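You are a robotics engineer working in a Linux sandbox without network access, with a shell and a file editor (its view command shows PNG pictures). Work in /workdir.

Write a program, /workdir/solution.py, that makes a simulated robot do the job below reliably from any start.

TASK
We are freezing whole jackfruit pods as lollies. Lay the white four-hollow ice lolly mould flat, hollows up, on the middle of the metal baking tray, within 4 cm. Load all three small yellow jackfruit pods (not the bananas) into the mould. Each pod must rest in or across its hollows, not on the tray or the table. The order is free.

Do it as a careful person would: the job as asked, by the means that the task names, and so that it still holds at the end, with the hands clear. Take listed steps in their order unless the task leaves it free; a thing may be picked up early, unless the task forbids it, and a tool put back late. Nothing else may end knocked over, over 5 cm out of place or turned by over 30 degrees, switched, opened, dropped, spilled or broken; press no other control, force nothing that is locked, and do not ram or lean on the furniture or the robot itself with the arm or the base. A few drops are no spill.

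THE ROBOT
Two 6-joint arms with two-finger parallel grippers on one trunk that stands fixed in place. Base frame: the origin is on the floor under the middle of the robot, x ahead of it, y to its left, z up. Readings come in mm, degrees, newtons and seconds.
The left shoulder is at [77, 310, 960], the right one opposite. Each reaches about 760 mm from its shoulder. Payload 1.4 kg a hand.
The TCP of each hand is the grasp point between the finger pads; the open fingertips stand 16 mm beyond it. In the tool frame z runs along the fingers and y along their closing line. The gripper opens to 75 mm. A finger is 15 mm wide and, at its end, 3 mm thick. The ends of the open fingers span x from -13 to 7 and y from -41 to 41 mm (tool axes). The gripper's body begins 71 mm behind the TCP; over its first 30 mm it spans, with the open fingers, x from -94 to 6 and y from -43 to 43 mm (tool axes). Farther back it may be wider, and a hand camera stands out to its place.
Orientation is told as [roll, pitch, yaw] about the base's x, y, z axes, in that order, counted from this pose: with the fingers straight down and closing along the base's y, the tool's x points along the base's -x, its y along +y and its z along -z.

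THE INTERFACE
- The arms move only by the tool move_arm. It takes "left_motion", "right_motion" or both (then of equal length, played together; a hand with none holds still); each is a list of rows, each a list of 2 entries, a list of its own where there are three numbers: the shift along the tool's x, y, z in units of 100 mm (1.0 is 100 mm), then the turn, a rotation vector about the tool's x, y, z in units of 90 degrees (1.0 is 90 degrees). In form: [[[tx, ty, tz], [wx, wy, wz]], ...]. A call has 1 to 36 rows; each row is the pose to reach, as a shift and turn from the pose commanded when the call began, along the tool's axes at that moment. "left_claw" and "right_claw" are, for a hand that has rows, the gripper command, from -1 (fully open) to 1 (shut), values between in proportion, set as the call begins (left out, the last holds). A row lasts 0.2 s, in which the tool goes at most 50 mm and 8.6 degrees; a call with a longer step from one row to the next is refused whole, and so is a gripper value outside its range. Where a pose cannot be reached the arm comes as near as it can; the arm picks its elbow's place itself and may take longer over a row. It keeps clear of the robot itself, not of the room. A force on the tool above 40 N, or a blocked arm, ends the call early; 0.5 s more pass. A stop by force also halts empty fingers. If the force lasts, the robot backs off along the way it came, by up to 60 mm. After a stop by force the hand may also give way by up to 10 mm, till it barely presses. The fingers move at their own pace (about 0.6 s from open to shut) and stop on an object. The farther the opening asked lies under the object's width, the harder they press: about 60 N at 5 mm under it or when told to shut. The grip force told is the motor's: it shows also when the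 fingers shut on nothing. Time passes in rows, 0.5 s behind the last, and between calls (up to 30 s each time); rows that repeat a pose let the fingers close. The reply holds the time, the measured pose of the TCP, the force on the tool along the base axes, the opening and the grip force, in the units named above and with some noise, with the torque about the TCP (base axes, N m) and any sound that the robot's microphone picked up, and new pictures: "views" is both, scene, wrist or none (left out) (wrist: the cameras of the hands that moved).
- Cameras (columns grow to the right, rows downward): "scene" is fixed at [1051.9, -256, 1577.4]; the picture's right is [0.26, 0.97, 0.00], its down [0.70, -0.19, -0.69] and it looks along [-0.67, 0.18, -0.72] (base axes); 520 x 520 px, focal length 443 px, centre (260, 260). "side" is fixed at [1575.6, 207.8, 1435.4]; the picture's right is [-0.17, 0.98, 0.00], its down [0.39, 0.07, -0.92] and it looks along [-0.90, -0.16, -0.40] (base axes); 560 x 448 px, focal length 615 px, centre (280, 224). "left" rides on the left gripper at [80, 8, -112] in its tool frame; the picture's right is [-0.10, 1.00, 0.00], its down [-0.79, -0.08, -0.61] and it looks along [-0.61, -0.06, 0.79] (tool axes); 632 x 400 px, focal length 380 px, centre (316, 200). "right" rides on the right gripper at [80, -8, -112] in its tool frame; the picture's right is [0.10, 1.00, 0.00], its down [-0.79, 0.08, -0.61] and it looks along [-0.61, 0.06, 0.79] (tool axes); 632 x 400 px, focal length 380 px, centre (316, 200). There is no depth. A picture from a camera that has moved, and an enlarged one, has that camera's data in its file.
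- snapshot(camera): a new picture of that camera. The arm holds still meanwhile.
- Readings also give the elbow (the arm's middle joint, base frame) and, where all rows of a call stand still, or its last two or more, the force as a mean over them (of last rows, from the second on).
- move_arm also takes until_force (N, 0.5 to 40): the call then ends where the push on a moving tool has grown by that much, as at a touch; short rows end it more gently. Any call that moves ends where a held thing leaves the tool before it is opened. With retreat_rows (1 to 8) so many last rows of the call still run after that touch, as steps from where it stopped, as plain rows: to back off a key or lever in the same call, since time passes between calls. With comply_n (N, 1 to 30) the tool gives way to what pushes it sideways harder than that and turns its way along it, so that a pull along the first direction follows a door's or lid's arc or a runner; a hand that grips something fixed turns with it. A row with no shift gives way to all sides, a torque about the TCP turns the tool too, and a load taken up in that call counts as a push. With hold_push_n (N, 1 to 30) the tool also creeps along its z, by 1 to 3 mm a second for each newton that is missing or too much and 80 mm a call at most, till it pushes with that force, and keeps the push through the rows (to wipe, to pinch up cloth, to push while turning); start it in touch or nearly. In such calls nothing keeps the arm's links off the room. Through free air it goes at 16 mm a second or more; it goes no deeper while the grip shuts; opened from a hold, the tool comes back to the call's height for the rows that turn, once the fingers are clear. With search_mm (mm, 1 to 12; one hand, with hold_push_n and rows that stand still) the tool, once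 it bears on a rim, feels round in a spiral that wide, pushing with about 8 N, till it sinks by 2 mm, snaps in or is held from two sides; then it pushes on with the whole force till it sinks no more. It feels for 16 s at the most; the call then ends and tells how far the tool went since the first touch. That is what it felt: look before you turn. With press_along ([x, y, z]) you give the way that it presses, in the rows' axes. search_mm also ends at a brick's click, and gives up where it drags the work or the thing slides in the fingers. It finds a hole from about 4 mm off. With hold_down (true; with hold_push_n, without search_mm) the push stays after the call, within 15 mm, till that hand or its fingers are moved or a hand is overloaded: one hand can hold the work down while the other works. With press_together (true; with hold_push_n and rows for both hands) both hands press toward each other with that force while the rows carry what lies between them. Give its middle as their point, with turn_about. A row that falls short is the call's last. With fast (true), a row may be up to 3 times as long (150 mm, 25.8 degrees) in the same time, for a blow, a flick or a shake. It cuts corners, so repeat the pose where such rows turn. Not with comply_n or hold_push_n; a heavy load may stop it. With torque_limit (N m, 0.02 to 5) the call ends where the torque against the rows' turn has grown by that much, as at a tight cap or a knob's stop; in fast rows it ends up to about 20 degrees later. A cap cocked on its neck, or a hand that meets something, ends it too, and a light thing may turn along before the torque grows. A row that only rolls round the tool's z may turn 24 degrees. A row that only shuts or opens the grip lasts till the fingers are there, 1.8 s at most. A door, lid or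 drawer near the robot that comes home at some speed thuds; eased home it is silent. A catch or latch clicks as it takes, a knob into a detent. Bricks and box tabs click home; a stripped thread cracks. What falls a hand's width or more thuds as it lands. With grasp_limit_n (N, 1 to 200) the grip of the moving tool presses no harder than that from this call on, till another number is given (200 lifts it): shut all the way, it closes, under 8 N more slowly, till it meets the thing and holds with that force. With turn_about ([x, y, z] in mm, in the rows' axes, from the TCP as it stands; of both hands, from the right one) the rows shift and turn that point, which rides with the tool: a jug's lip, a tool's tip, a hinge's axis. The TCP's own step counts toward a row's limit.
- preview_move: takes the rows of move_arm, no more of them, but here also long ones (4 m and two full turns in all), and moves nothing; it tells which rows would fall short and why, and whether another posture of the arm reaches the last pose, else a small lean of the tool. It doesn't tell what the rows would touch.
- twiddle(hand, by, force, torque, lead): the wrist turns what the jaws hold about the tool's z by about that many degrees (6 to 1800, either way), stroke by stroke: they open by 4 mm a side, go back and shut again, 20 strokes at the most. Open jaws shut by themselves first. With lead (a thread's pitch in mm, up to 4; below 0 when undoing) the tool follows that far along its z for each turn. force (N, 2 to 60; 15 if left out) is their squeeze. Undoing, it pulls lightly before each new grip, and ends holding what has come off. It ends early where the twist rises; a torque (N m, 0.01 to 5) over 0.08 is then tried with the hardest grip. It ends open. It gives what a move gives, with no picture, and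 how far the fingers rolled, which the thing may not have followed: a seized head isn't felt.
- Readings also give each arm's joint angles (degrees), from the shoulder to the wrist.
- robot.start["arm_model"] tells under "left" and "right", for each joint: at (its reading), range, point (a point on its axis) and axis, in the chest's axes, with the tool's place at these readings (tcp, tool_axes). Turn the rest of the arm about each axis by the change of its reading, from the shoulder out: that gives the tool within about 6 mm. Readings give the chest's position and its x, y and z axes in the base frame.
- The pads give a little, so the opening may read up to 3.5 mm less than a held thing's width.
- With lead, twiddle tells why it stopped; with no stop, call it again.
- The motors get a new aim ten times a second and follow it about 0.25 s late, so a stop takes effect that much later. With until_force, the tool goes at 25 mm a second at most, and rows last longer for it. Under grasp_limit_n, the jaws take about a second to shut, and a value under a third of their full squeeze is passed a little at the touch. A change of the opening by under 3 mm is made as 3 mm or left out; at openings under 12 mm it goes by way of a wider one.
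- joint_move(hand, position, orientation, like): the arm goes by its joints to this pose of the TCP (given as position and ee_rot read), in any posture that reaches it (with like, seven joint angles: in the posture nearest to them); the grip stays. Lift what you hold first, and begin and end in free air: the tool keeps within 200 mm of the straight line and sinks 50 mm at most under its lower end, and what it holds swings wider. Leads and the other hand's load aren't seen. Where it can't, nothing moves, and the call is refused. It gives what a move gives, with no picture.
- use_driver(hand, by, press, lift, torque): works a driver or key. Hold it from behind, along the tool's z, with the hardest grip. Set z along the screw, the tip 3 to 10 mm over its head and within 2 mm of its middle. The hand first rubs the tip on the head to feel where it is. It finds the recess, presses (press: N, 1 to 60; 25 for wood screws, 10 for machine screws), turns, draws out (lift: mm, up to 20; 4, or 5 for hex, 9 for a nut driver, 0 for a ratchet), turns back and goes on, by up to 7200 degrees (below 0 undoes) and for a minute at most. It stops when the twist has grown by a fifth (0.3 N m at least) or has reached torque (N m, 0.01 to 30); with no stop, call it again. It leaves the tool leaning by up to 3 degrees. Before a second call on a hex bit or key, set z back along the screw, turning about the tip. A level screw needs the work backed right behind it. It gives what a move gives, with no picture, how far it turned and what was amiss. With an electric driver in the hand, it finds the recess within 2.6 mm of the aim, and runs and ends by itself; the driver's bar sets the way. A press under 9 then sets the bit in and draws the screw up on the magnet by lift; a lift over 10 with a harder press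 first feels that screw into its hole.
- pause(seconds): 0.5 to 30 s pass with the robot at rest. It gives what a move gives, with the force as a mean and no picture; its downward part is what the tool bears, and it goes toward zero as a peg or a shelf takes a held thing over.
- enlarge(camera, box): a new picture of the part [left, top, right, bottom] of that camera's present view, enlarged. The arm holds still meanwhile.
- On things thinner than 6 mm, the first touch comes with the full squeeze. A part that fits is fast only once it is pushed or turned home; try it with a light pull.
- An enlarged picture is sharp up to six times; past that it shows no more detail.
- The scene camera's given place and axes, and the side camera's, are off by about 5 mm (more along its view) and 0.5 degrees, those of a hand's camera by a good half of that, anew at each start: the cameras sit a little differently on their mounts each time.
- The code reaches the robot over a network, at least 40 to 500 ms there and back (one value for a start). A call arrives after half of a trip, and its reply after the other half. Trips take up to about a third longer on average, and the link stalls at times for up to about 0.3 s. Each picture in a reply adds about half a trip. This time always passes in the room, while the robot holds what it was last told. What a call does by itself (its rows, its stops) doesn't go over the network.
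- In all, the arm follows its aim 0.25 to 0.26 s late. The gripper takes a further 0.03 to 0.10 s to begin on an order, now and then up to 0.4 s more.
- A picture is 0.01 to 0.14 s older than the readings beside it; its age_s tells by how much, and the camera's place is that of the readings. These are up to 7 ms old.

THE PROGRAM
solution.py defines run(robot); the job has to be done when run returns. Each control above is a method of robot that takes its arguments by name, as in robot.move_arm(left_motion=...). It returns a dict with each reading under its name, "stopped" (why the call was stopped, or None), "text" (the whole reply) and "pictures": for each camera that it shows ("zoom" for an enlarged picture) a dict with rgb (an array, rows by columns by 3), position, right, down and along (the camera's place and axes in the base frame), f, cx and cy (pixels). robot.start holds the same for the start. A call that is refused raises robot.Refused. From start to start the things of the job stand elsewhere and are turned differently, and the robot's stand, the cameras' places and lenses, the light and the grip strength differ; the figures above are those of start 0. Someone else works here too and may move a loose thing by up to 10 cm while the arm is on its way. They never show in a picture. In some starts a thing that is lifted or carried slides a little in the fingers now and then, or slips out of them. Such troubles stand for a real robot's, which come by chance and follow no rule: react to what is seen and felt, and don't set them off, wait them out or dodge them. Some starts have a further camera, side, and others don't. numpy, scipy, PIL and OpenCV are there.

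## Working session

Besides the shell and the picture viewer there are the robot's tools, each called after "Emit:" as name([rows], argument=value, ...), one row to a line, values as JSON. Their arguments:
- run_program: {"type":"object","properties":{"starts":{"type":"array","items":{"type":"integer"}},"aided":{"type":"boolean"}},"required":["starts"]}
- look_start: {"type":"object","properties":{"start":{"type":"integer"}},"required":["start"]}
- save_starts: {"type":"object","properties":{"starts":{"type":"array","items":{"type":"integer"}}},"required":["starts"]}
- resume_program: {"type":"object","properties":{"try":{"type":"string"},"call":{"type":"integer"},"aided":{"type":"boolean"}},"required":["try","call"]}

Start 0 reads:
time: 0.0
left_position: [274.1, 450.2, 979.4]
left_ee_rot: [0.5, 0.3, 0.1]
left_force: [-0.4, 0.3, -0.3]
left_wrist_torque: [0.01, 0.01, -0.01]
left_opening: 75.0
left_finger_force: 0.1
left_joint angles: [-29.9, 5.7, 0.0, 98.8, 75.5, 90.6, -29.8]
left_elbow: [100.3, 323.1, 1222.9]
right_position: [338.7, -201.6, 981.9]
right_ee_rot: [-0.3, 0.1, 0.1]
right_force: [-0.6, -0.3, -0.3]
right_wrist_torque: [0.01, 0.02, 0.0]
right_opening: 75.0
right_finger_force: 0.1
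right_joint angles: [17.1, 14.5, 0.0, 87.8, 77.9, 90.3, 17.0]
right_elbow: [141.9, -275.0, 1215.9]
chest position: [0.1, 0.1, 959.9]
chest axes: [[1.0, 0.0, 0.0], [0.0, 1.0, 0.0], [0.0, 0.0, 1.0]]
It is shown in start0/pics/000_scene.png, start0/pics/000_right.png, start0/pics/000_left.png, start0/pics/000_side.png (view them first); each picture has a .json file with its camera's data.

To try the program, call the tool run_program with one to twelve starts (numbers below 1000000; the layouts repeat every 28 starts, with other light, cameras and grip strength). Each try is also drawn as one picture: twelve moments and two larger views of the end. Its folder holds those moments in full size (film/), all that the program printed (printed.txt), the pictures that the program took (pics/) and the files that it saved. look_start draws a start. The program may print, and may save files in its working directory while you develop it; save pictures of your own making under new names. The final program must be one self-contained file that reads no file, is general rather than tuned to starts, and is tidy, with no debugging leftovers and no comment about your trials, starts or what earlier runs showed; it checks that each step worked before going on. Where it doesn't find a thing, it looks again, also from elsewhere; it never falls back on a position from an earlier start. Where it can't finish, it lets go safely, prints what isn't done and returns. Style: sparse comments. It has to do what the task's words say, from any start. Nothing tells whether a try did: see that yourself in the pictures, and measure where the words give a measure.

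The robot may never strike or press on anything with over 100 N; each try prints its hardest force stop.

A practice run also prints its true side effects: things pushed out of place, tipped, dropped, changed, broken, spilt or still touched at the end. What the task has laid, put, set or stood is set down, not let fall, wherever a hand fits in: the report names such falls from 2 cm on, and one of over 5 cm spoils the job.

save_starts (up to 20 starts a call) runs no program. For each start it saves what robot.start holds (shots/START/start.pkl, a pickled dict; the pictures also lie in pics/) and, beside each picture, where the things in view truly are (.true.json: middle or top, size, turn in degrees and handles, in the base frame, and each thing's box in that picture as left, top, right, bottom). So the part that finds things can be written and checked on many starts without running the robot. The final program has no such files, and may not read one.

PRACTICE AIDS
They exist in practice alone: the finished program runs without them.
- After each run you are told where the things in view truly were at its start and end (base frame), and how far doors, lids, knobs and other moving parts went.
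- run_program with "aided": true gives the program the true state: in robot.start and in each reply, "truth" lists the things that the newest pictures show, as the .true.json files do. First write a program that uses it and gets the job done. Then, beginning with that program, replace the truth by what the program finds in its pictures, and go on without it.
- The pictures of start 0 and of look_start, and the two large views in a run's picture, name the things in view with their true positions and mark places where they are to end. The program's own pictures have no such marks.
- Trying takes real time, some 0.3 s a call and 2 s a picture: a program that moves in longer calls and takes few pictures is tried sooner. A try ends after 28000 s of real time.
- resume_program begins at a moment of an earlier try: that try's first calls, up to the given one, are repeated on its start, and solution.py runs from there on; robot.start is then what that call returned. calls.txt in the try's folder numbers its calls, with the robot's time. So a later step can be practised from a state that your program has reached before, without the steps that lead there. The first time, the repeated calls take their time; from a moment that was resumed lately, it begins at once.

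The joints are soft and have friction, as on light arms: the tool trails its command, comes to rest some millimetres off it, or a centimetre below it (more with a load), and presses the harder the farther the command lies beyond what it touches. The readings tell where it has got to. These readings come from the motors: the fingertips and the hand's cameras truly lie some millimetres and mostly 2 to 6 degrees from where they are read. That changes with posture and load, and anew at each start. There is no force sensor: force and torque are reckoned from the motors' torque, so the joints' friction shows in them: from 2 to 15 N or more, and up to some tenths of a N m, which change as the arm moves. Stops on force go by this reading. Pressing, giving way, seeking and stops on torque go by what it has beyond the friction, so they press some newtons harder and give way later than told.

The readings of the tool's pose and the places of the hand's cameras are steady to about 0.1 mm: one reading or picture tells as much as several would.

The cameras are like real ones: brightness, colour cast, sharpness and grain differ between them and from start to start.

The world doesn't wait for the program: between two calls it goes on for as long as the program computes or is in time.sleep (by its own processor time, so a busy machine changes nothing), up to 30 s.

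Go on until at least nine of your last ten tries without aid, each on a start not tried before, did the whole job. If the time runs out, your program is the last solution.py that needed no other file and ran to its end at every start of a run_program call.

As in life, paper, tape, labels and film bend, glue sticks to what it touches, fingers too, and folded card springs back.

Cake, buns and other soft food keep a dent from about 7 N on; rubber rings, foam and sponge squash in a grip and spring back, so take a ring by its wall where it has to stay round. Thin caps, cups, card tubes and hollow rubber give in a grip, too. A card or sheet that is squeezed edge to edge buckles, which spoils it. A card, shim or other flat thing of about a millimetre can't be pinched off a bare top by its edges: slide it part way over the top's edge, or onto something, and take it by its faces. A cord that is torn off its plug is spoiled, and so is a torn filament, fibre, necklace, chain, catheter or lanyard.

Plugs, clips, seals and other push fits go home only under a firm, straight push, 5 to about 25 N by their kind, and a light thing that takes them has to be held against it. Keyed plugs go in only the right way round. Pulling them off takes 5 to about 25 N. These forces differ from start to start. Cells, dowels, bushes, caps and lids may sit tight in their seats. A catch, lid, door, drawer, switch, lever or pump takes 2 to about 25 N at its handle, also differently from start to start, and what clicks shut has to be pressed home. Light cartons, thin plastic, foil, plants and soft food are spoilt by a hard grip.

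```bash
cd /workdir; ls -laR . | head -50; for f in start0/pics/*.json; do echo $f; cat $f; echo; done; nproc; python3 -c "import numpy, scipy, cv2, PIL; print(numpy.__version__, scipy.__version__, cv2.__version__, PIL.__version__)"; python3 --version
```

```text
.:
total 16
drwxr-xr-x  4 agent agent 4096 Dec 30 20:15 .
drwxr-xr-x 22 root  root  4096 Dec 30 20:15 ..
drwxr-xr-x  2 agent agent 4096 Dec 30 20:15 pics
drwxr-xr-x  3 agent agent 4096 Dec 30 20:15 start0

./pics:
total 8
drwxr-xr-x 2 agent agent 4096 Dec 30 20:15 .
drwxr-xr-x 4 agent agent 4096 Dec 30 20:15 ..

./start0:
total 12
drwxr-xr-x 3 agent agent 4096 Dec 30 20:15 .
drwxr-xr-x 4 agent agent 4096 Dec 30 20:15 ..
drwxr-xr-x 2 agent agent 4096 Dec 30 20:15 pics

./start0/pics:
total 1336
drwxr-xr-x 2 agent agent   4096 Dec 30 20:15 .
drwxr-xr-x 3 agent agent   4096 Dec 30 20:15 ..
-rw-r--r-- 1 agent agent    197 Jan  1  1970 000_left.json
-rw-r--r-- 1 agent agent 296338 Jan  1  1970 000_left.png
-rw-r--r-- 1 agent agent    197 Jan  1  1970 000_right.json
-rw-r--r-- 1 agent agent 307228 Jan  1  1970 000_right.png
-rw-r--r-- 1 agent agent    197 Jan  1  1970 000_scene.json
-rw-r--r-- 1 agent agent 412354 Jan  1  1970 000_scene.png
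-rw-r--r-- 1 agent agent    196 Jan  1  1970 000_side.json
-rw-r--r-- 1 agent agent 317986 Jan  1  1970 000_side.png
start0/pics/000_left.json
{"position": [194.9, 455.9, 1091.3], "right": [0.0961, 0.9953, 0.0077], "down": [0.7901, -0.0809, 0.6076], "along": [0.6054, -0.0523, -0.7942], "f": 380.4, "cx": 316.0, "cy": 200.0, "age_s": 0.043}
start0/pics/000_right.json
{"position": [259.2, -208.9, 1093.1], "right": [-0.1001, 0.995, -0.0056], "down": [0.7884, 0.0828, 0.6097], "along": [0.6071, 0.0566, -0.7926], "f": 380.4, "cx": 316.0, "cy": 200.0, "age_s": 0.021}
start0/pics/000_scene.json
{"position": [1051.9, -256.0, 1577.4], "right": [0.2614, 0.9652, 0.0], "down": [0.6971, -0.1888, -0.6916], "along": [-0.6676, 0.1808, -0.7222], "f": 442.7, "cx": 260.0, "cy": 260.0, "age_s": 0.027}
start0/pics/000_side.json
{"position": [1575.6, 207.8, 1435.4], "right": [-0.1741, 0.9847, 0.0], "down": [0.3903, 0.069, -0.9181], "along": [-0.9041, -0.1598, -0.3963], "f": 615.4, "cx": 280.0, "cy": 224.0, "age_s": 0.042}
2
2.3.5 1.16.1 4.12.0 12.3.0
Python 3.13.15
```

View /workdir/start0/pics/000_scene.png

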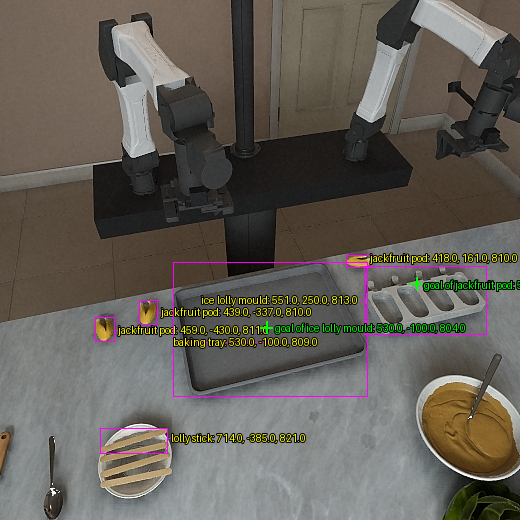

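View /workdir/start0/pics/000_right.png

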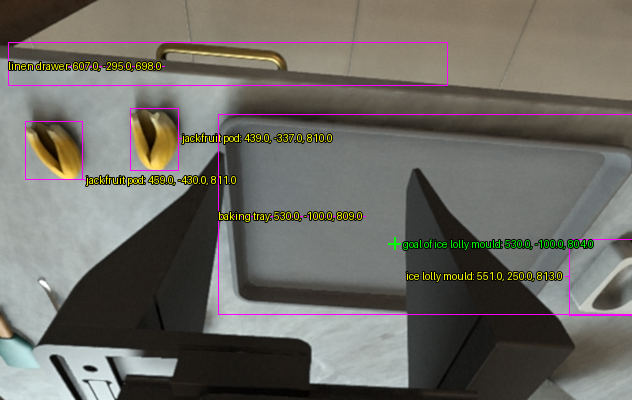

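View /workdir/start0/pics/000_left.png

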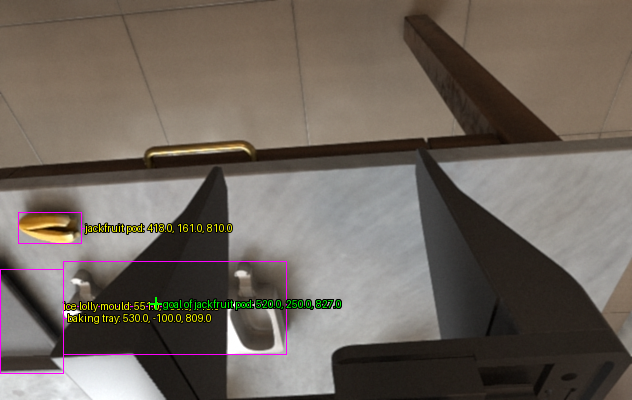

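View /workdir/start0/pics/000_side.png

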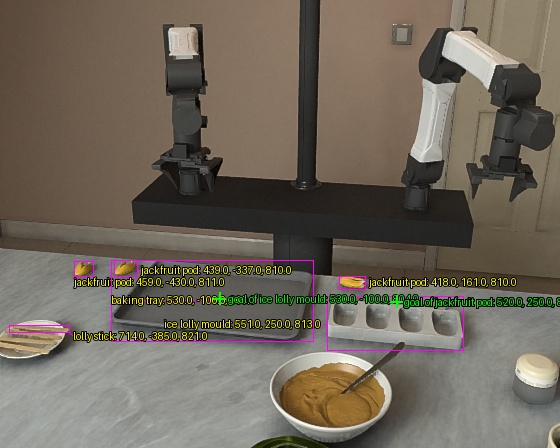

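Emit:
save_starts(starts=[0,1,2,3,4,5,6,7,8,9,10,11,12,13,14,15,16,17,18,19])

```text
shots/0: start.pkl, pics/000_scene.true.json, pics/000_right.true.json, pics/000_left.true.json, pics/000_side.true.json
shots/1: start.pkl, pics/000_scene.true.json, pics/000_right.true.json, pics/000_left.true.json, pics/000_side.true.json
shots/2: start.pkl, pics/000_scene.true.json, pics/000_right.true.json, pics/000_left.true.json, pics/000_side.true.json
shots/3: start.pkl, pics/000_scene.true.json, pics/000_right.true.json, pics/000_left.true.json, pics/000_side.true.json
shots/4: start.pkl, pics/000_scene.true.json, pics/000_right.true.json, pics/000_left.true.json, pics/000_side.true.json
shots/5: start.pkl, pics/000_scene.true.json, pics/000_right.true.json, pics/000_left.true.json, pics/000_side.true.json
shots/6: start.pkl, pics/000_scene.true.json, pics/000_right.true.json, pics/000_left.true.json, pics/000_side.true.json
shots/7: start.pkl, pics/000_scene.true.json, pics/000_right.true.json, pics/000_left.true.json, pics/000_side.true.json
shots/8: start.pkl, pics/000_scene.true.json, pics/000_right.true.json, pics/000_left.true.json, pics/000_side.true.json
shots/9: start.pkl, pics/000_scene.true.json, pics/000_right.true.json, pics/000_left.true.json, pics/000_side.true.json
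shots/10: start.pkl, pics/000_scene.true.json, pics/000_right.true.json, pics/000_left.true.json, pics/000_side.true.json
shots/11: start.pkl, pics/000_scene.true.json, pics/000_right.true.json, pics/000_left.true.json, pics/000_side.true.json
shots/12: start.pkl, pics/000_scene.true.json, pics/000_right.true.json, pics/000_left.true.json, pics/000_side.true.json
shots/13: start.pkl, pics/000_scene.true.json, pics/000_right.true.json, pics/000_left.true.json, pics/000_side.true.json
shots/14: start.pkl, pics/000_scene.true.json, pics/000_right.true.json, pics/000_left.true.json, pics/000_side.true.json
shots/15: start.pkl, pics/000_scene.true.json, pics/000_right.true.json, pics/000_left.true.json, pics/000_side.true.json
shots/16: start.pkl, pics/000_scene.true.json, pics/000_right.true.json, pics/000_left.true.json, pics/000_side.true.json
shots/17: start.pkl, pics/000_scene.true.json, pics/000_right.true.json, pics/000_left.true.json, pics/000_side.true.json
shots/18: start.pkl, pics/000_scene.true.json, pics/000_right.true.json, pics/000_left.true.json, pics/000_side.true.json
shots/19: start.pkl, pics/000_scene.true.json, pics/000_right.true.json, pics/000_left.true.json, pics/000_side.true.json
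```

Emit:
save_starts(starts=[20,21,22,23,24,25,26,27,28,29,30,31,32,33,34,35,36,37,38,39])

```text
shots/20: start.pkl, pics/000_scene.true.json, pics/000_right.true.json, pics/000_left.true.json, pics/000_side.true.json
shots/21: start.pkl, pics/000_scene.true.json, pics/000_right.true.json, pics/000_left.true.json, pics/000_side.true.json
shots/22: start.pkl, pics/000_scene.true.json, pics/000_right.true.json, pics/000_left.true.json, pics/000_side.true.json
shots/23: start.pkl, pics/000_scene.true.json, pics/000_right.true.json, pics/000_left.true.json, pics/000_side.true.json
shots/24: start.pkl, pics/000_scene.true.json, pics/000_right.true.json, pics/000_left.true.json, pics/000_side.true.json
shots/25: start.pkl, pics/000_scene.true.json, pics/000_right.true.json, pics/000_left.true.json, pics/000_side.true.json
shots/26: start.pkl, pics/000_scene.true.json, pics/000_right.true.json, pics/000_left.true.json, pics/000_side.true.json
shots/27: start.pkl, pics/000_scene.true.json, pics/000_right.true.json, pics/000_left.true.json, pics/000_side.true.json
shots/28: start.pkl, pics/000_scene.true.json, pics/000_right.true.json, pics/000_left.true.json, pics/000_side.true.json
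shots/29: start.pkl, pics/000_scene.true.json, pics/000_right.true.json, pics/000_left.true.json, pics/000_side.true.json
shots/30: start.pkl, pics/000_scene.true.json, pics/000_right.true.json, pics/000_left.true.json, pics/000_side.true.json
shots/31: start.pkl, pics/000_scene.true.json, pics/000_right.true.json, pics/000_left.true.json, pics/000_side.true.json
shots/32: start.pkl, pics/000_scene.true.json, pics/000_right.true.json, pics/000_left.true.json, pics/000_side.true.json
shots/33: start.pkl, pics/000_scene.true.json, pics/000_right.true.json, pics/000_left.true.json, pics/000_side.true.json
shots/34: start.pkl, pics/000_scene.true.json, pics/000_right.true.json, pics/000_left.true.json, pics/000_side.true.json
shots/35: start.pkl, pics/000_scene.true.json, pics/000_right.true.json, pics/000_left.true.json, pics/000_side.true.json
shots/36: start.pkl, pics/000_scene.true.json, pics/000_right.true.json, pics/000_left.true.json, pics/000_side.true.json
shots/37: start.pkl, pics/000_scene.true.json, pics/000_right.true.json, pics/000_left.true.json, pics/000_side.true.json
shots/38: start.pkl, pics/000_scene.true.json, pics/000_right.true.json, pics/000_left.true.json, pics/000_side.true.json
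shots/39: start.pkl, pics/000_scene.true.json, pics/000_right.true.json, pics/000_left.true.json, pics/000_side.true.json
```

```bash
cd /workdir; ls shots/0 shots/0/pics; cat shots/0/pics/000_scene.true.json; echo; cat shots/0/pics/000_right.true.json; echo; python3 -c "
import pickle
s=pickle.load(open('shots/0/start.pkl','rb'))
for k,v in s.items():
    if k=='pictures':
        for c,p in v.items(): print(c,{a:(b if a!='rgb' else b.shape) for a,b in p.items()})
    else: print(k,repr(v))
"
```

```text
shots/0:
pics
start.pkl

shots/0/pics:
000_left.json
000_left.png
000_left.true.json
000_right.json
000_right.png
000_right.true.json
000_scene.json
000_scene.png
000_scene.true.json
000_side.json
000_side.png
000_side.true.json
{"time_s": 0.0, "things": [{"name": "ice lolly mould", "centre": [551.0, 250.0, 813.0], "size": [241.0, 134.0, 26.0], "yaw": -90.0, "tilt": 0, "foot_top_z": [800.0, 826.0], "box": [364, 266, 486, 334]}, {"name": "tray", "top": [530.0, -100.0, 804.0], "size": [325.0, 225.0], "yaw": -90.0}, {"name": "jackfruit pod", "centre": [439.0, -337.0, 810.0], "size": [59.0, 39.0, 21.0], "yaw": 0.0, "tilt": 0, "foot_top_z": [800.0, 821.0], "box": [139, 300, 157, 324]}, {"name": "jackfruit pod", "centre": [418.0, 161.0, 810.0], "size": [54.0, 36.0, 20.0], "yaw": -90.0, "tilt": 0, "foot_top_z": [800.0, 820.0], "box": [346, 255, 370, 267]}, {"name": "jackfruit pod", "centre": [459.0, -430.0, 811.0], "size": [57.0, 38.0, 21.0], "yaw": 0.0, "tilt": 0, "foot_top_z": [800.0, 821.0], "box": [95, 317, 114, 341]}, {"name": "baking tray", "centre": [530.0, -100.0, 809.0], "size": [360.0, 260.0, 18.0], "yaw": -90.0, "tilt": 0, "foot_top_z": [800.0, 818.0], "box": [173, 262, 367, 396]}, {"name": "linen drawer", "centre": [607.0, -295.0, 698.0], "handles": [[387.0, -295.0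, 718.0]], "moves": "slides", "axis": [-1.0, 0.0, 0.0], "now": 0.0, "shut_open": [0.0, 340.0]}, {"name": "lolly stick", "centre": [714.0, -385.0, 821.0], "size": [113.0, 10.0, 2.0], "yaw": -87.0, "tilt": 0, "foot_top_z": [820.0, 822.0], "box": [100, 428, 167, 453]}]}
{"time_s": 0.0, "things": [{"name": "ice lolly mould", "centre": [551.0, 250.0, 813.0], "size": [241.0, 134.0, 26.0], "yaw": -90.0, "tilt": 0, "foot_top_z": [800.0, 826.0], "box": [569, 239, 632, 315]}, {"name": "tray", "top": [530.0, -100.0, 804.0], "size": [325.0, 225.0], "yaw": -90.0}, {"name": "jackfruit pod", "centre": [439.0, -337.0, 810.0], "size": [59.0, 39.0, 21.0], "yaw": 0.0, "tilt": 0, "foot_top_z": [800.0, 821.0], "box": [130, 108, 178, 170]}, {"name": "jackfruit pod", "centre": [418.0, 161.0, 810.0], "size": [54.0, 36.0, 20.0], "yaw": -90.0, "tilt": 0, "foot_top_z": [800.0, 820.0]}, {"name": "jackfruit pod", "centre": [459.0, -430.0, 811.0], "size": [57.0, 38.0, 21.0], "yaw": 0.0, "tilt": 0, "foot_top_z": [800.0, 821.0], "box": [25, 121, 82, 179]}, {"name": "baking tray", "centre": [530.0, -100.0, 809.0], "size": [360.0, 260.0, 18.0], "yaw": -90.0, "tilt": 0, "foot_top_z": [800.0, 818.0], "box": [218, 114, 632, 314]}, {"name": "linen drawer", "centre": [607.0, -295.0, 698.0], "handles": [[387.0, -295.0, 718.0]], "moves": "slides", "axis": [-1.0, 0.0, 0.0], "now": 0.0, "shut_open": [0.0, 340.0], "box": [8, 42, 447, 85]}, {"name": "lolly stick", "centre": [714.0, -385.0, 821.0], "size": [113.0, 10.0, 2.0], "yaw": -87.0, "tilt": 0, "foot_top_z": [820.0, 822.0]}]}
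stopped None
text 'time: 0.0\nleft_position: [274.1, 450.2, 979.4]\nleft_ee_rot: [0.5, 0.3, 0.1]\nleft_force: [-0.4, 0.3, -0.3]\nleft_wrist_torque: [0.01, 0.01, -0.01]\nleft_opening: 75.0\nleft_finger_force: 0.1\nleft_joint angles: [-29.9, 5.7, 0.0, 98.8, 75.5, 90.6, -29.8]\nleft_elbow: [100.3, 323.1, 1222.9]\nright_position: [338.7, -201.6, 981.9]\nright_ee_rot: [-0.3, 0.1, 0.1]\nright_force: [-0.6, -0.3, -0.3]\nright_wrist_torque: [0.01, 0.02, 0.0]\nright_opening: 75.0\nright_finger_force: 0.1\nright_joint angles: [17.1, 14.5, 0.0, 87.8, 77.9, 90.3, 17.0]\nright_elbow: [141.9, -275.0, 1215.9]\nchest position: [0.1, 0.1, 959.9]\nchest axes: [[1.0, 0.0, 0.0], [0.0, 1.0, 0.0], [0.0, 0.0, 1.0]]'
time 0.0
left_position [274.1, 450.2, 979.4]
left_ee_rot [0.5, 0.3, 0.1]
left_force [-0.4, 0.3, -0.3]
left_wrist_torque [0.01, 0.01, -0.01]
left_opening 75.0
left_finger_force 0.1
left_joint angles [-29.9, 5.7, 0.0, 98.8, 75.5, 90.6, -29.8]
left_elbow [100.3, 323.1, 1222.9]
right_position [338.7, -201.6, 981.9]
right_ee_rot [-0.3, 0.1, 0.1]
right_force [-0.6, -0.3, -0.3]
right_wrist_torque [0.01, 0.02, 0.0]
right_opening 75.0
right_finger_force 0.1
right_joint angles [17.1, 14.5, 0.0, 87.8, 77.9, 90.3, 17.0]
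right_elbow [141.9, -275.0, 1215.9]
chest position [0.1, 0.1, 959.9]
chest axes [[1.0, 0.0, 0.0], [0.0, 1.0, 0.0], [0.0, 0.0, 1.0]]
scene {'position': array([1051.9, -256. , 1577.4]), 'right': array([0.2614, 0.9652, 0.    ]), 'down': array([ 0.6971, -0.1888, -0.6916]), 'along': array([-0.6676,  0.1808, -0.7222]), 'f': 442.7, 'cx': 260.0, 'cy': 260.0, 'age_s': 0.027, 'rgb': (520, 520, 3)}
right {'position': array([ 259.2, -208.9, 1093.1]), 'right': array([-0.1001,  0.995 , -0.0056]), 'down': array([0.7884, 0.0828, 0.6097]), 'along': array([ 0.6071,  0.0566, -0.7926]), 'f': 380.4, 'cx': 316.0, 'cy': 200.0, 'age_s': 0.021, 'rgb': (400, 632, 3)}
left {'position': array([ 194.9,  455.9, 1091.3]), 'right': array([0.0961, 0.9953, 0.0077]), 'down': array([ 0.7901, -0.0809,  0.6076]), 'along': array([ 0.6054, -0.0523, -0.7942]), 'f': 380.4, 'cx': 316.0, 'cy': 200.0, 'age_s': 0.043, 'rgb': (400, 632, 3)}
side {'position': array([1575.6,  207.8, 1435.4]), 'right': array([-0.1741,  0.9847,  0.    ]), 'down': array([ 0.3903,  0.069 , -0.9181]), 'along': array([-0.9041, -0.1598, -0.3963]), 'f': 615.4, 'cx': 280.0, 'cy': 224.0, 'age_s': 0.042, 'rgb': (448, 560, 3)}
arm_model {'left': {'at': [-29.87, 5.68, 0.0, 98.79, 75.51, 90.55, -29.79], 'range': [[-148.0, 173.0], [-88.0, 118.0], [0.0, 0.0], [2.0, 175.0], [-88.0, 88.0], [2.0, 178.0], [-118.0, 118.0]], 'point': [[60.0, 300.0, -40.9], [77.4, 309.9, 0.0], [77.4, 309.9, 0.0], [100.0, 322.9, 262.7], [318.7, 448.6, 259.6], [353.0, 468.3, 185.6], [318.6, 448.9, 150.3]], 'axis': [[0.0, 0.0, -1.0], [-0.498, 0.8672, 0.0], [0.0, 0.0, 0.0], [-0.498, 0.8672, 0.0], [-0.498, 0.8672, 0.0], [0.8672, 0.498, 0.0004], [0.0045, -0.0086, 1.0]], 'slides': [False, False, False, False, False, False, False], 'tcp': [274.0, 450.0, 19.5], 'tool_axes': [[-1.0, -0.0015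, 0.0045], [-0.0014, 1.0, 0.0086], [-0.0045, 0.0086, -1.0]]}, 'right': {'at': [17.1, 14.51, 0.0, 87.76, 77.92, 90.28, 16.96], 'range': [[-148.0, 173.0], [-88.0, 118.0], [0.0, 0.0], [2.0, 175.0], [-88.0, 88.0], [2.0, 178.0], [-118.0, 118.0]], 'point': [[60.0, -300.0, -40.9], [79.1, -294.1, 0.0], [79.1, -294.1, 0.0], [142.3, -274.6, 255.6], [383.4, -200.5, 262.1], [420.9, -189.0, 188.0], [383.1, -200.8, 152.8]], 'axis': [[0.0, 0.0, 1.0], [-0.294, 0.9558, 0.0], [0.0, 0.0, 0.0], [-0.294, 0.9558, 0.0], [-0.294, 0.9558, 0.0], [-0.9558, -0.294, 0.0033], [-0.0017, -0.0056, -1.0]], 'slides': [False, False, False, False, False, False, False], 'tcp': [338.8, -201.6, 21.9], 'tool_axes': [[-1.0, -0.0025, 0.0017], [-0.0025, 1.0, -0.0056], [-0.0017, -0.0056, -1.0]]}}
```

```bash
cd /workdir; cat > tab.py <<'E'
import json,pickle,glob,sys
import numpy as np
for i in range(40):
    s=pickle.load(open(f'shots/{i}/start.pkl','rb'))
    th={}
    for f in glob.glob(f'shots/{i}/pics/*.true.json'):
        for t in json.load(open(f))['things']:
            th[(t['name'],tuple(t.get('centre',t.get('top'))))]=t
    o=[]
    for (n,c),t in sorted(th.items()):
        if n in('ice lolly mould','jackfruit pod','baking tray'):
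            o.append(f"{n.split()[-1]}{[int(x) for x in c]} y{t['yaw']:.0f} t{t['tilt']}"+(str([int(x) for x in t['size']]) if i<3 or n=='jackfruit pod' else ''))
    print(i,' | '.join(o).replace(', ',','), sorted({n for n,c in th}-{'ice lolly mould','jackfruit pod','baking tray','tray','linen drawer','lolly stick'}))
E
python3 tab.py
python3 - <<'E'
import pickle,numpy as np
for i in range(0,40,2):
    s=pickle.load(open(f'/workdir/shots/{i}/start.pkl','rb'))
    p=s['pictures']['scene']
    print(i,list(s['pictures']),p['position'],p['along'],p['f'],s['left_position'],s['right_position'],s['chest position'],s['pictures']['left']['f'])
E
```

```text
0 tray[530,-100,809] y-90 t0[360,260,18] | mould[551,250,813] y-90 t0[241,134,26] | pod[418,161,810] y-90 t0[54,36,20] | pod[439,-337,810] y0 t0[59,39,21] | pod[459,-430,811] y0 t0[57,38,21] []
1 tray[530,50,809] y-90 t0[360,260,18] | mould[551,400,813] y-90 t0[241,134,26] | pod[418,311,810] y-90 t0[54,36,20] | pod[439,-187,810] y0 t0[59,39,21] | pod[459,-280,811] y0 t0[57,38,21] []
2 tray[580,-50,809] y-90 t0[360,260,18] | mould[601,300,813] y-90 t0[241,134,26] | pod[468,211,810] y-90 t0[54,36,20] | pod[489,-287,810] y0 t0[59,39,21] | pod[509,-380,811] y0 t0[57,38,21] []
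3 tray[480,50,809] y-90 t0 | mould[501,400,813] y-90 t0 | pod[368,311,810] y-90 t0[54,36,20] | pod[389,-187,810] y0 t0[59,39,21] | pod[409,-280,811] y0 t0[57,38,21] []
4 tray[580,-100,809] y-90 t0 | mould[601,250,813] y-90 t0 | pod[468,161,810] y-90 t0[54,36,20] | pod[489,-337,810] y0 t0[59,39,21] | pod[509,-430,811] y0 t0[57,38,21] []
5 tray[530,-50,809] y-90 t0 | mould[551,300,813] y-90 t0 | pod[418,211,810] y-90 t0[54,36,20] | pod[439,-287,810] y0 t0[59,39,21] | pod[459,-380,811] y0 t0[57,38,21] []
6 tray[630,-150,809] y-90 t0 | mould[651,200,813] y-90 t0 | pod[518,111,810] y-90 t0[54,36,20] | pod[539,-387,810] y0 t0[59,39,21] | pod[559,-480,811] y0 t0[57,38,21] []
7 tray[480,-100,809] y-90 t0 | mould[501,250,813] y-90 t0 | pod[368,161,810] y-90 t0[54,36,20] | pod[389,-337,810] y0 t0[59,39,21] | pod[409,-430,811] y0 t0[57,38,21] ['cutlery drawer', 'dial', 'kitchen timer', 'saucer']
8 tray[530,-100,809] y-90 t0 | mould[551,250,813] y-90 t0 | pod[418,161,810] y-90 t0[54,36,20] | pod[439,-337,810] y0 t0[59,39,21] | pod[459,-430,811] y0 t0[57,38,21] []
9 tray[530,0,809] y-90 t0 | mould[551,350,813] y-90 t0 | pod[418,261,810] y-90 t0[54,36,20] | pod[439,-237,810] y0 t0[59,39,21] | pod[459,-330,811] y0 t0[57,38,21] []
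10 tray[530,-100,809] y-90 t0 | mould[551,250,813] y-90 t0 | pod[418,161,810] y-90 t0[54,36,20] | pod[439,-337,810] y0 t0[59,39,21] | pod[459,-430,811] y0 t0[57,38,21] []
11 tray[530,0,809] y-90 t0 | mould[551,350,813] y-90 t0 | pod[418,261,810] y-90 t0[54,36,20] | pod[439,-237,810] y0 t0[59,39,21] | pod[459,-330,811] y0 t0[57,38,21] []
12 tray[530,0,809] y-90 t0 | mould[551,350,813] y-90 t0 | pod[418,261,810] y-90 t0[54,36,20] | pod[439,-237,810] y0 t0[59,39,21] | pod[459,-330,811] y0 t0[57,38,21] []
13 tray[530,0,809] y-90 t0 | mould[551,350,813] y-90 t0 | pod[418,261,810] y-90 t0[54,36,20] | pod[439,-237,810] y0 t0[59,39,21] | pod[459,-330,811] y0 t0[57,38,21] []
14 tray[480,50,809] y-90 t0 | mould[501,400,813] y-90 t0 | pod[368,311,810] y-90 t0[54,36,20] | pod[389,-187,810] y0 t0[59,39,21] | pod[409,-280,811] y0 t0[57,38,21] []
15 tray[530,0,809] y-90 t0 | mould[551,350,813] y-90 t0 | pod[418,261,810] y-90 t0[54,36,20] | pod[439,-237,810] y0 t0[59,39,21] | pod[459,-330,811] y0 t0[57,38,21] []
16 tray[530,-50,809] y-90 t0 | mould[551,300,813] y-90 t0 | pod[418,211,810] y-90 t0[54,36,20] | pod[439,-287,810] y0 t0[59,39,21] | pod[459,-380,811] y0 t0[57,38,21] []
17 tray[530,-150,809] y-90 t0 | mould[551,200,813] y-90 t0 | pod[418,111,810] y-90 t0[54,36,20] | pod[439,-387,810] y0 t0[59,39,21] | pod[459,-480,811] y0 t0[57,38,21] []
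18 tray[580,-100,809] y-90 t0 | mould[601,250,813] y-90 t0 | pod[468,161,810] y-90 t0[54,36,20] | pod[489,-337,810] y0 t0[59,39,21] | pod[509,-430,811] y0 t0[57,38,21] []
19 tray[630,0,809] y-90 t0 | mould[651,350,813] y-90 t0 | pod[518,261,810] y-90 t0[54,36,20] | pod[539,-237,810] y0 t0[59,39,21] | pod[559,-330,811] y0 t0[57,38,21] []
20 tray[480,-50,809] y-90 t0 | mould[501,300,813] y-90 t0 | pod[368,211,810] y-90 t0[54,36,20] | pod[389,-287,810] y0 t0[59,39,21] | pod[409,-380,811] y0 t0[57,38,21] ['cutlery drawer', 'dial', 'kitchen timer']
21 tray[530,-100,809] y-90 t0 | mould[551,250,813] y-90 t0 | pod[418,161,810] y-90 t0[54,36,20] | pod[439,-337,810] y0 t0[59,39,21] | pod[459,-430,811] y0 t0[57,38,21] []
22 tray[580,-150,809] y-90 t0 | mould[601,200,813] y-90 t0 | pod[468,111,810] y-90 t0[54,36,20] | pod[489,-387,810] y0 t0[59,39,21] | pod[509,-480,811] y0 t0[57,38,21] []
23 tray[580,-100,809] y-90 t0 | mould[601,250,813] y-90 t0 | pod[468,161,810] y-90 t0[54,36,20] | pod[489,-337,810] y0 t0[59,39,21] | pod[509,-430,811] y0 t0[57,38,21] []
24 tray[530,50,809] y-90 t0 | mould[551,400,813] y-90 t0 | pod[418,311,810] y-90 t0[54,36,20] | pod[439,-187,810] y0 t0[59,39,21] | pod[459,-280,811] y0 t0[57,38,21] []
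25 tray[530,-150,809] y-90 t0 | mould[551,200,813] y-90 t0 | pod[418,111,810] y-90 t0[54,36,20] | pod[439,-387,810] y0 t0[59,39,21] | pod[459,-480,811] y0 t0[57,38,21] []
26 tray[480,0,809] y-90 t0 | mould[501,350,813] y-90 t0 | pod[368,261,810] y-90 t0[54,36,20] | pod[389,-237,810] y0 t0[59,39,21] | pod[409,-330,811] y0 t0[57,38,21] ['cutlery drawer']
27 tray[530,0,809] y-90 t0 | mould[551,350,813] y-90 t0 | pod[418,261,810] y-90 t0[54,36,20] | pod[439,-237,810] y0 t0[59,39,21] | pod[459,-330,811] y0 t0[57,38,21] []
28 tray[530,-100,809] y-90 t0 | mould[551,250,813] y-90 t0 | pod[418,161,810] y-90 t0[54,36,20] | pod[439,-337,810] y0 t0[59,39,21] | pod[459,-430,811] y0 t0[57,38,21] []
29 tray[530,50,809] y-90 t0 | mould[551,400,813] y-90 t0 | pod[418,311,810] y-90 t0[54,36,20] | pod[439,-187,810] y0 t0[59,39,21] | pod[459,-280,811] y0 t0[57,38,21] []
30 tray[580,-50,809] y-90 t0 | mould[601,300,813] y-90 t0 | pod[468,211,810] y-90 t0[54,36,20] | pod[489,-287,810] y0 t0[59,39,21] | pod[509,-380,811] y0 t0[57,38,21] []
31 tray[480,50,809] y-90 t0 | mould[501,400,813] y-90 t0 | pod[368,311,810] y-90 t0[54,36,20] | pod[389,-187,810] y0 t0[59,39,21] | pod[409,-280,811] y0 t0[57,38,21] []
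32 tray[580,-100,809] y-90 t0 | mould[601,250,813] y-90 t0 | pod[468,161,810] y-90 t0[54,36,20] | pod[489,-337,810] y0 t0[59,39,21] | pod[509,-430,811] y0 t0[57,38,21] []
33 tray[530,-50,809] y-90 t0 | mould[551,300,813] y-90 t0 | pod[418,211,810] y-90 t0[54,36,20] | pod[439,-287,810] y0 t0[59,39,21] | pod[459,-380,811] y0 t0[57,38,21] []
34 tray[630,-150,809] y-90 t0 | mould[651,200,813] y-90 t0 | pod[518,111,810] y-90 t0[54,36,20] | pod[539,-387,810] y0 t0[59,39,21] | pod[559,-480,811] y0 t0[57,38,21] []
35 tray[480,-100,809] y-90 t0 | mould[501,250,813] y-90 t0 | pod[368,161,810] y-90 t0[54,36,20] | pod[389,-337,810] y0 t0[59,39,21] | pod[409,-430,811] y0 t0[57,38,21] ['banana', 'cutlery drawer', 'dial', 'kitchen timer']
36 tray[530,-100,809] y-90 t0 | mould[551,250,813] y-90 t0 | pod[418,161,810] y-90 t0[54,36,20] | pod[439,-337,810] y0 t0[59,39,21] | pod[459,-430,811] y0 t0[57,38,21] []
37 tray[530,0,809] y-90 t0 | mould[551,350,813] y-90 t0 | pod[418,261,810] y-90 t0[54,36,20] | pod[439,-237,810] y0 t0[59,39,21] | pod[459,-330,811] y0 t0[57,38,21] []
38 tray[530,-100,809] y-90 t0 | mould[551,250,813] y-90 t0 | pod[418,161,810] y-90 t0[54,36,20] | pod[439,-337,810] y0 t0[59,39,21] | pod[459,-430,811] y0 t0[57,38,21] []
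39 tray[530,0,809] y-90 t0 | mould[551,350,813] y-90 t0 | pod[418,261,810] y-90 t0[54,36,20] | pod[439,-237,810] y0 t0[59,39,21] | pod[459,-330,811] y0 t0[57,38,21] []
0 ['scene', 'right', 'left', 'side'] [1051.9 -256.  1577.4] [-0.6676  0.1808 -0.7222] 442.7 [274.1, 450.2, 979.4] [338.7, -201.6, 981.9] [0.1, 0.1, 959.9] 380.4
2 ['scene', 'right', 'left', 'side'] [ 889.4 -485.8 1597.8] [-0.4965  0.4419 -0.7471] 449.0 [256.4, 468.6, 981.0] [299.4, -144.8, 1028.1] [0.2, -0.1, 960.1] 380.4
4 ['scene', 'right', 'left', 'side'] [1477.9   10.8 1753.5] [-0.7722 -0.0306 -0.6346] 606.4 [271.6, 448.5, 979.4] [305.4, -132.7, 982.7] [-0.1, -0.0, 960.1] 380.4
6 ['scene', 'right', 'left', 'side'] [1260.4 -180.5 1566.5] [-0.739   0.0696 -0.6701] 447.5 [284.2, 433.3, 1026.2] [293.5, -155.7, 1011.2] [0.1, -0.1, 960.1] 380.4
8 ['scene', 'right', 'left', 'side'] [1095.6  119.7 1577.7] [-0.7201 -0.1294 -0.6817] 413.2 [275.4, 451.1, 1008.4] [339.8, -202.7, 982.4] [-0.0, -0.1, 960.0] 380.4
10 ['scene', 'right', 'left', 'side'] [1044.6 -201.2 1607. ] [-0.6534  0.1244 -0.7467] 442.4 [273.0, 448.2, 1020.8] [288.5, -169.2, 982.3] [-0.1, 0.2, 960.1] 380.4
12 ['scene', 'right', 'left', 'side'] [ 845.5  612.1 1574.1] [-0.4613 -0.542  -0.7025] 549.5 [240.4, 493.1, 981.3] [265.7, -66.6, 982.8] [-0.0, -0.1, 959.9] 380.4
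14 ['scene', 'right', 'left', 'side'] [ 972.4  445.7 1575.6] [-0.6469 -0.3536 -0.6756] 534.4 [214.9, 515.3, 1008.6] [272.6, -14.9, 984.1] [-0.0, -0.2, 960.0] 380.4
16 ['scene', 'right', 'left', 'side'] [ 791.2 -551.7 1560.8] [-0.4623  0.5067 -0.7277] 456.1 [257.6, 471.5, 1012.7] [315.1, -101.5, 982.1] [-0.0, -0.0, 960.1] 380.4
18 ['scene', 'right', 'left', 'side'] [1276.8  -61.5 1419.1] [-0.8414  0.0056 -0.5404] 448.9 [275.5, 451.0, 981.3] [254.4, -100.8, 1031.0] [-0.1, -0.1, 960.2] 380.4
20 ['scene', 'right', 'left', 'side'] [1435.8 -233.4 1581.8] [-0.8281  0.1706 -0.534 ] 640.1 [256.1, 470.5, 981.4] [256.2, -96.2, 1004.8] [-0.1, -0.1, 960.1] 380.4
22 ['scene', 'right', 'left', 'side'] [1087.4 -354.3 1603.1] [-0.6423  0.2273 -0.7319] 460.2 [285.2, 429.5, 1000.0] [298.6, -148.2, 982.5] [-0.1, 0.1, 960.0] 380.4
24 ['scene', 'right', 'left', 'side'] [1454.2  366.6 1658.5] [-0.8045 -0.194  -0.5613] 652.8 [217.7, 506.6, 1008.2] [267.2, -53.1, 983.0] [0.0, 0.1, 960.0] 380.4
26 ['scene', 'right', 'left', 'side'] [1092.6   74.7 1535.8] [-0.76   -0.0378 -0.6488] 455.6 [236.7, 495.4, 981.4] [264.5, -68.0, 982.5] [-0.1, 0.1, 960.2] 380.4
28 ['scene', 'right', 'left', 'side'] [1068.  -242.2 1564. ] [-0.6845  0.1668 -0.7097] 441.7 [271.3, 446.2, 977.8] [290.5, -164.6, 981.9] [0.0, -0.0, 959.9] 380.4
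30 ['scene', 'right', 'left', 'side'] [1398.5 -405.9 1707.5] [-0.7233  0.2869 -0.6281] 657.3 [257.0, 469.3, 981.2] [314.3, -109.2, 982.3] [-0.0, 0.3, 959.8] 380.4
32 ['scene', 'right', 'left', 'side'] [1193.2 -557.2 1867.1] [-0.5709  0.3586 -0.7386] 669.3 [274.2, 452.1, 1017.8] [337.2, -207.4, 982.6] [0.3, -0.2, 960.0] 380.4
34 ['scene', 'right', 'left', 'side'] [1152.8 -247.  1656.7] [-0.6348  0.1161 -0.764 ] 467.0 [283.9, 431.8, 981.8] [323.1, -225.4, 982.2] [0.1, 0.0, 960.1] 380.4
36 ['scene', 'right', 'left', 'side'] [ 895.2  432.7 1624.1] [-0.5164 -0.4468 -0.7306] 562.8 [274.2, 449.7, 980.6] [252.9, -99.2, 1012.0] [-0.1, 0.0, 960.1] 380.4
38 ['scene', 'right', 'left', 'side'] [1098.   -65.9 1579.1] [-0.7139 -0.0054 -0.7002] 456.3 [272.5, 447.1, 979.3] [303.4, -140.1, 982.8] [0.1, 0.0, 959.9] 380.4
```

```bash
cd /workdir; mkdir -p v; python3 - <<'E'
from PIL import Image, ImageDraw
for k in range(0,28,12):
    W=Image.new('RGB',(4*480,3*480))
    for j in range(12):
        i=k+j
        im=Image.open(f'shots/{i}/pics/000_scene.png').convert('RGB').resize((480,480))
        ImageDraw.Draw(im).text((5,5),str(i),fill='red')
        W.paste(im,((j%4)*480,(j//4)*480))
    W.save(f'v/m{k}.png')
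E
```

```text
(no output)
```

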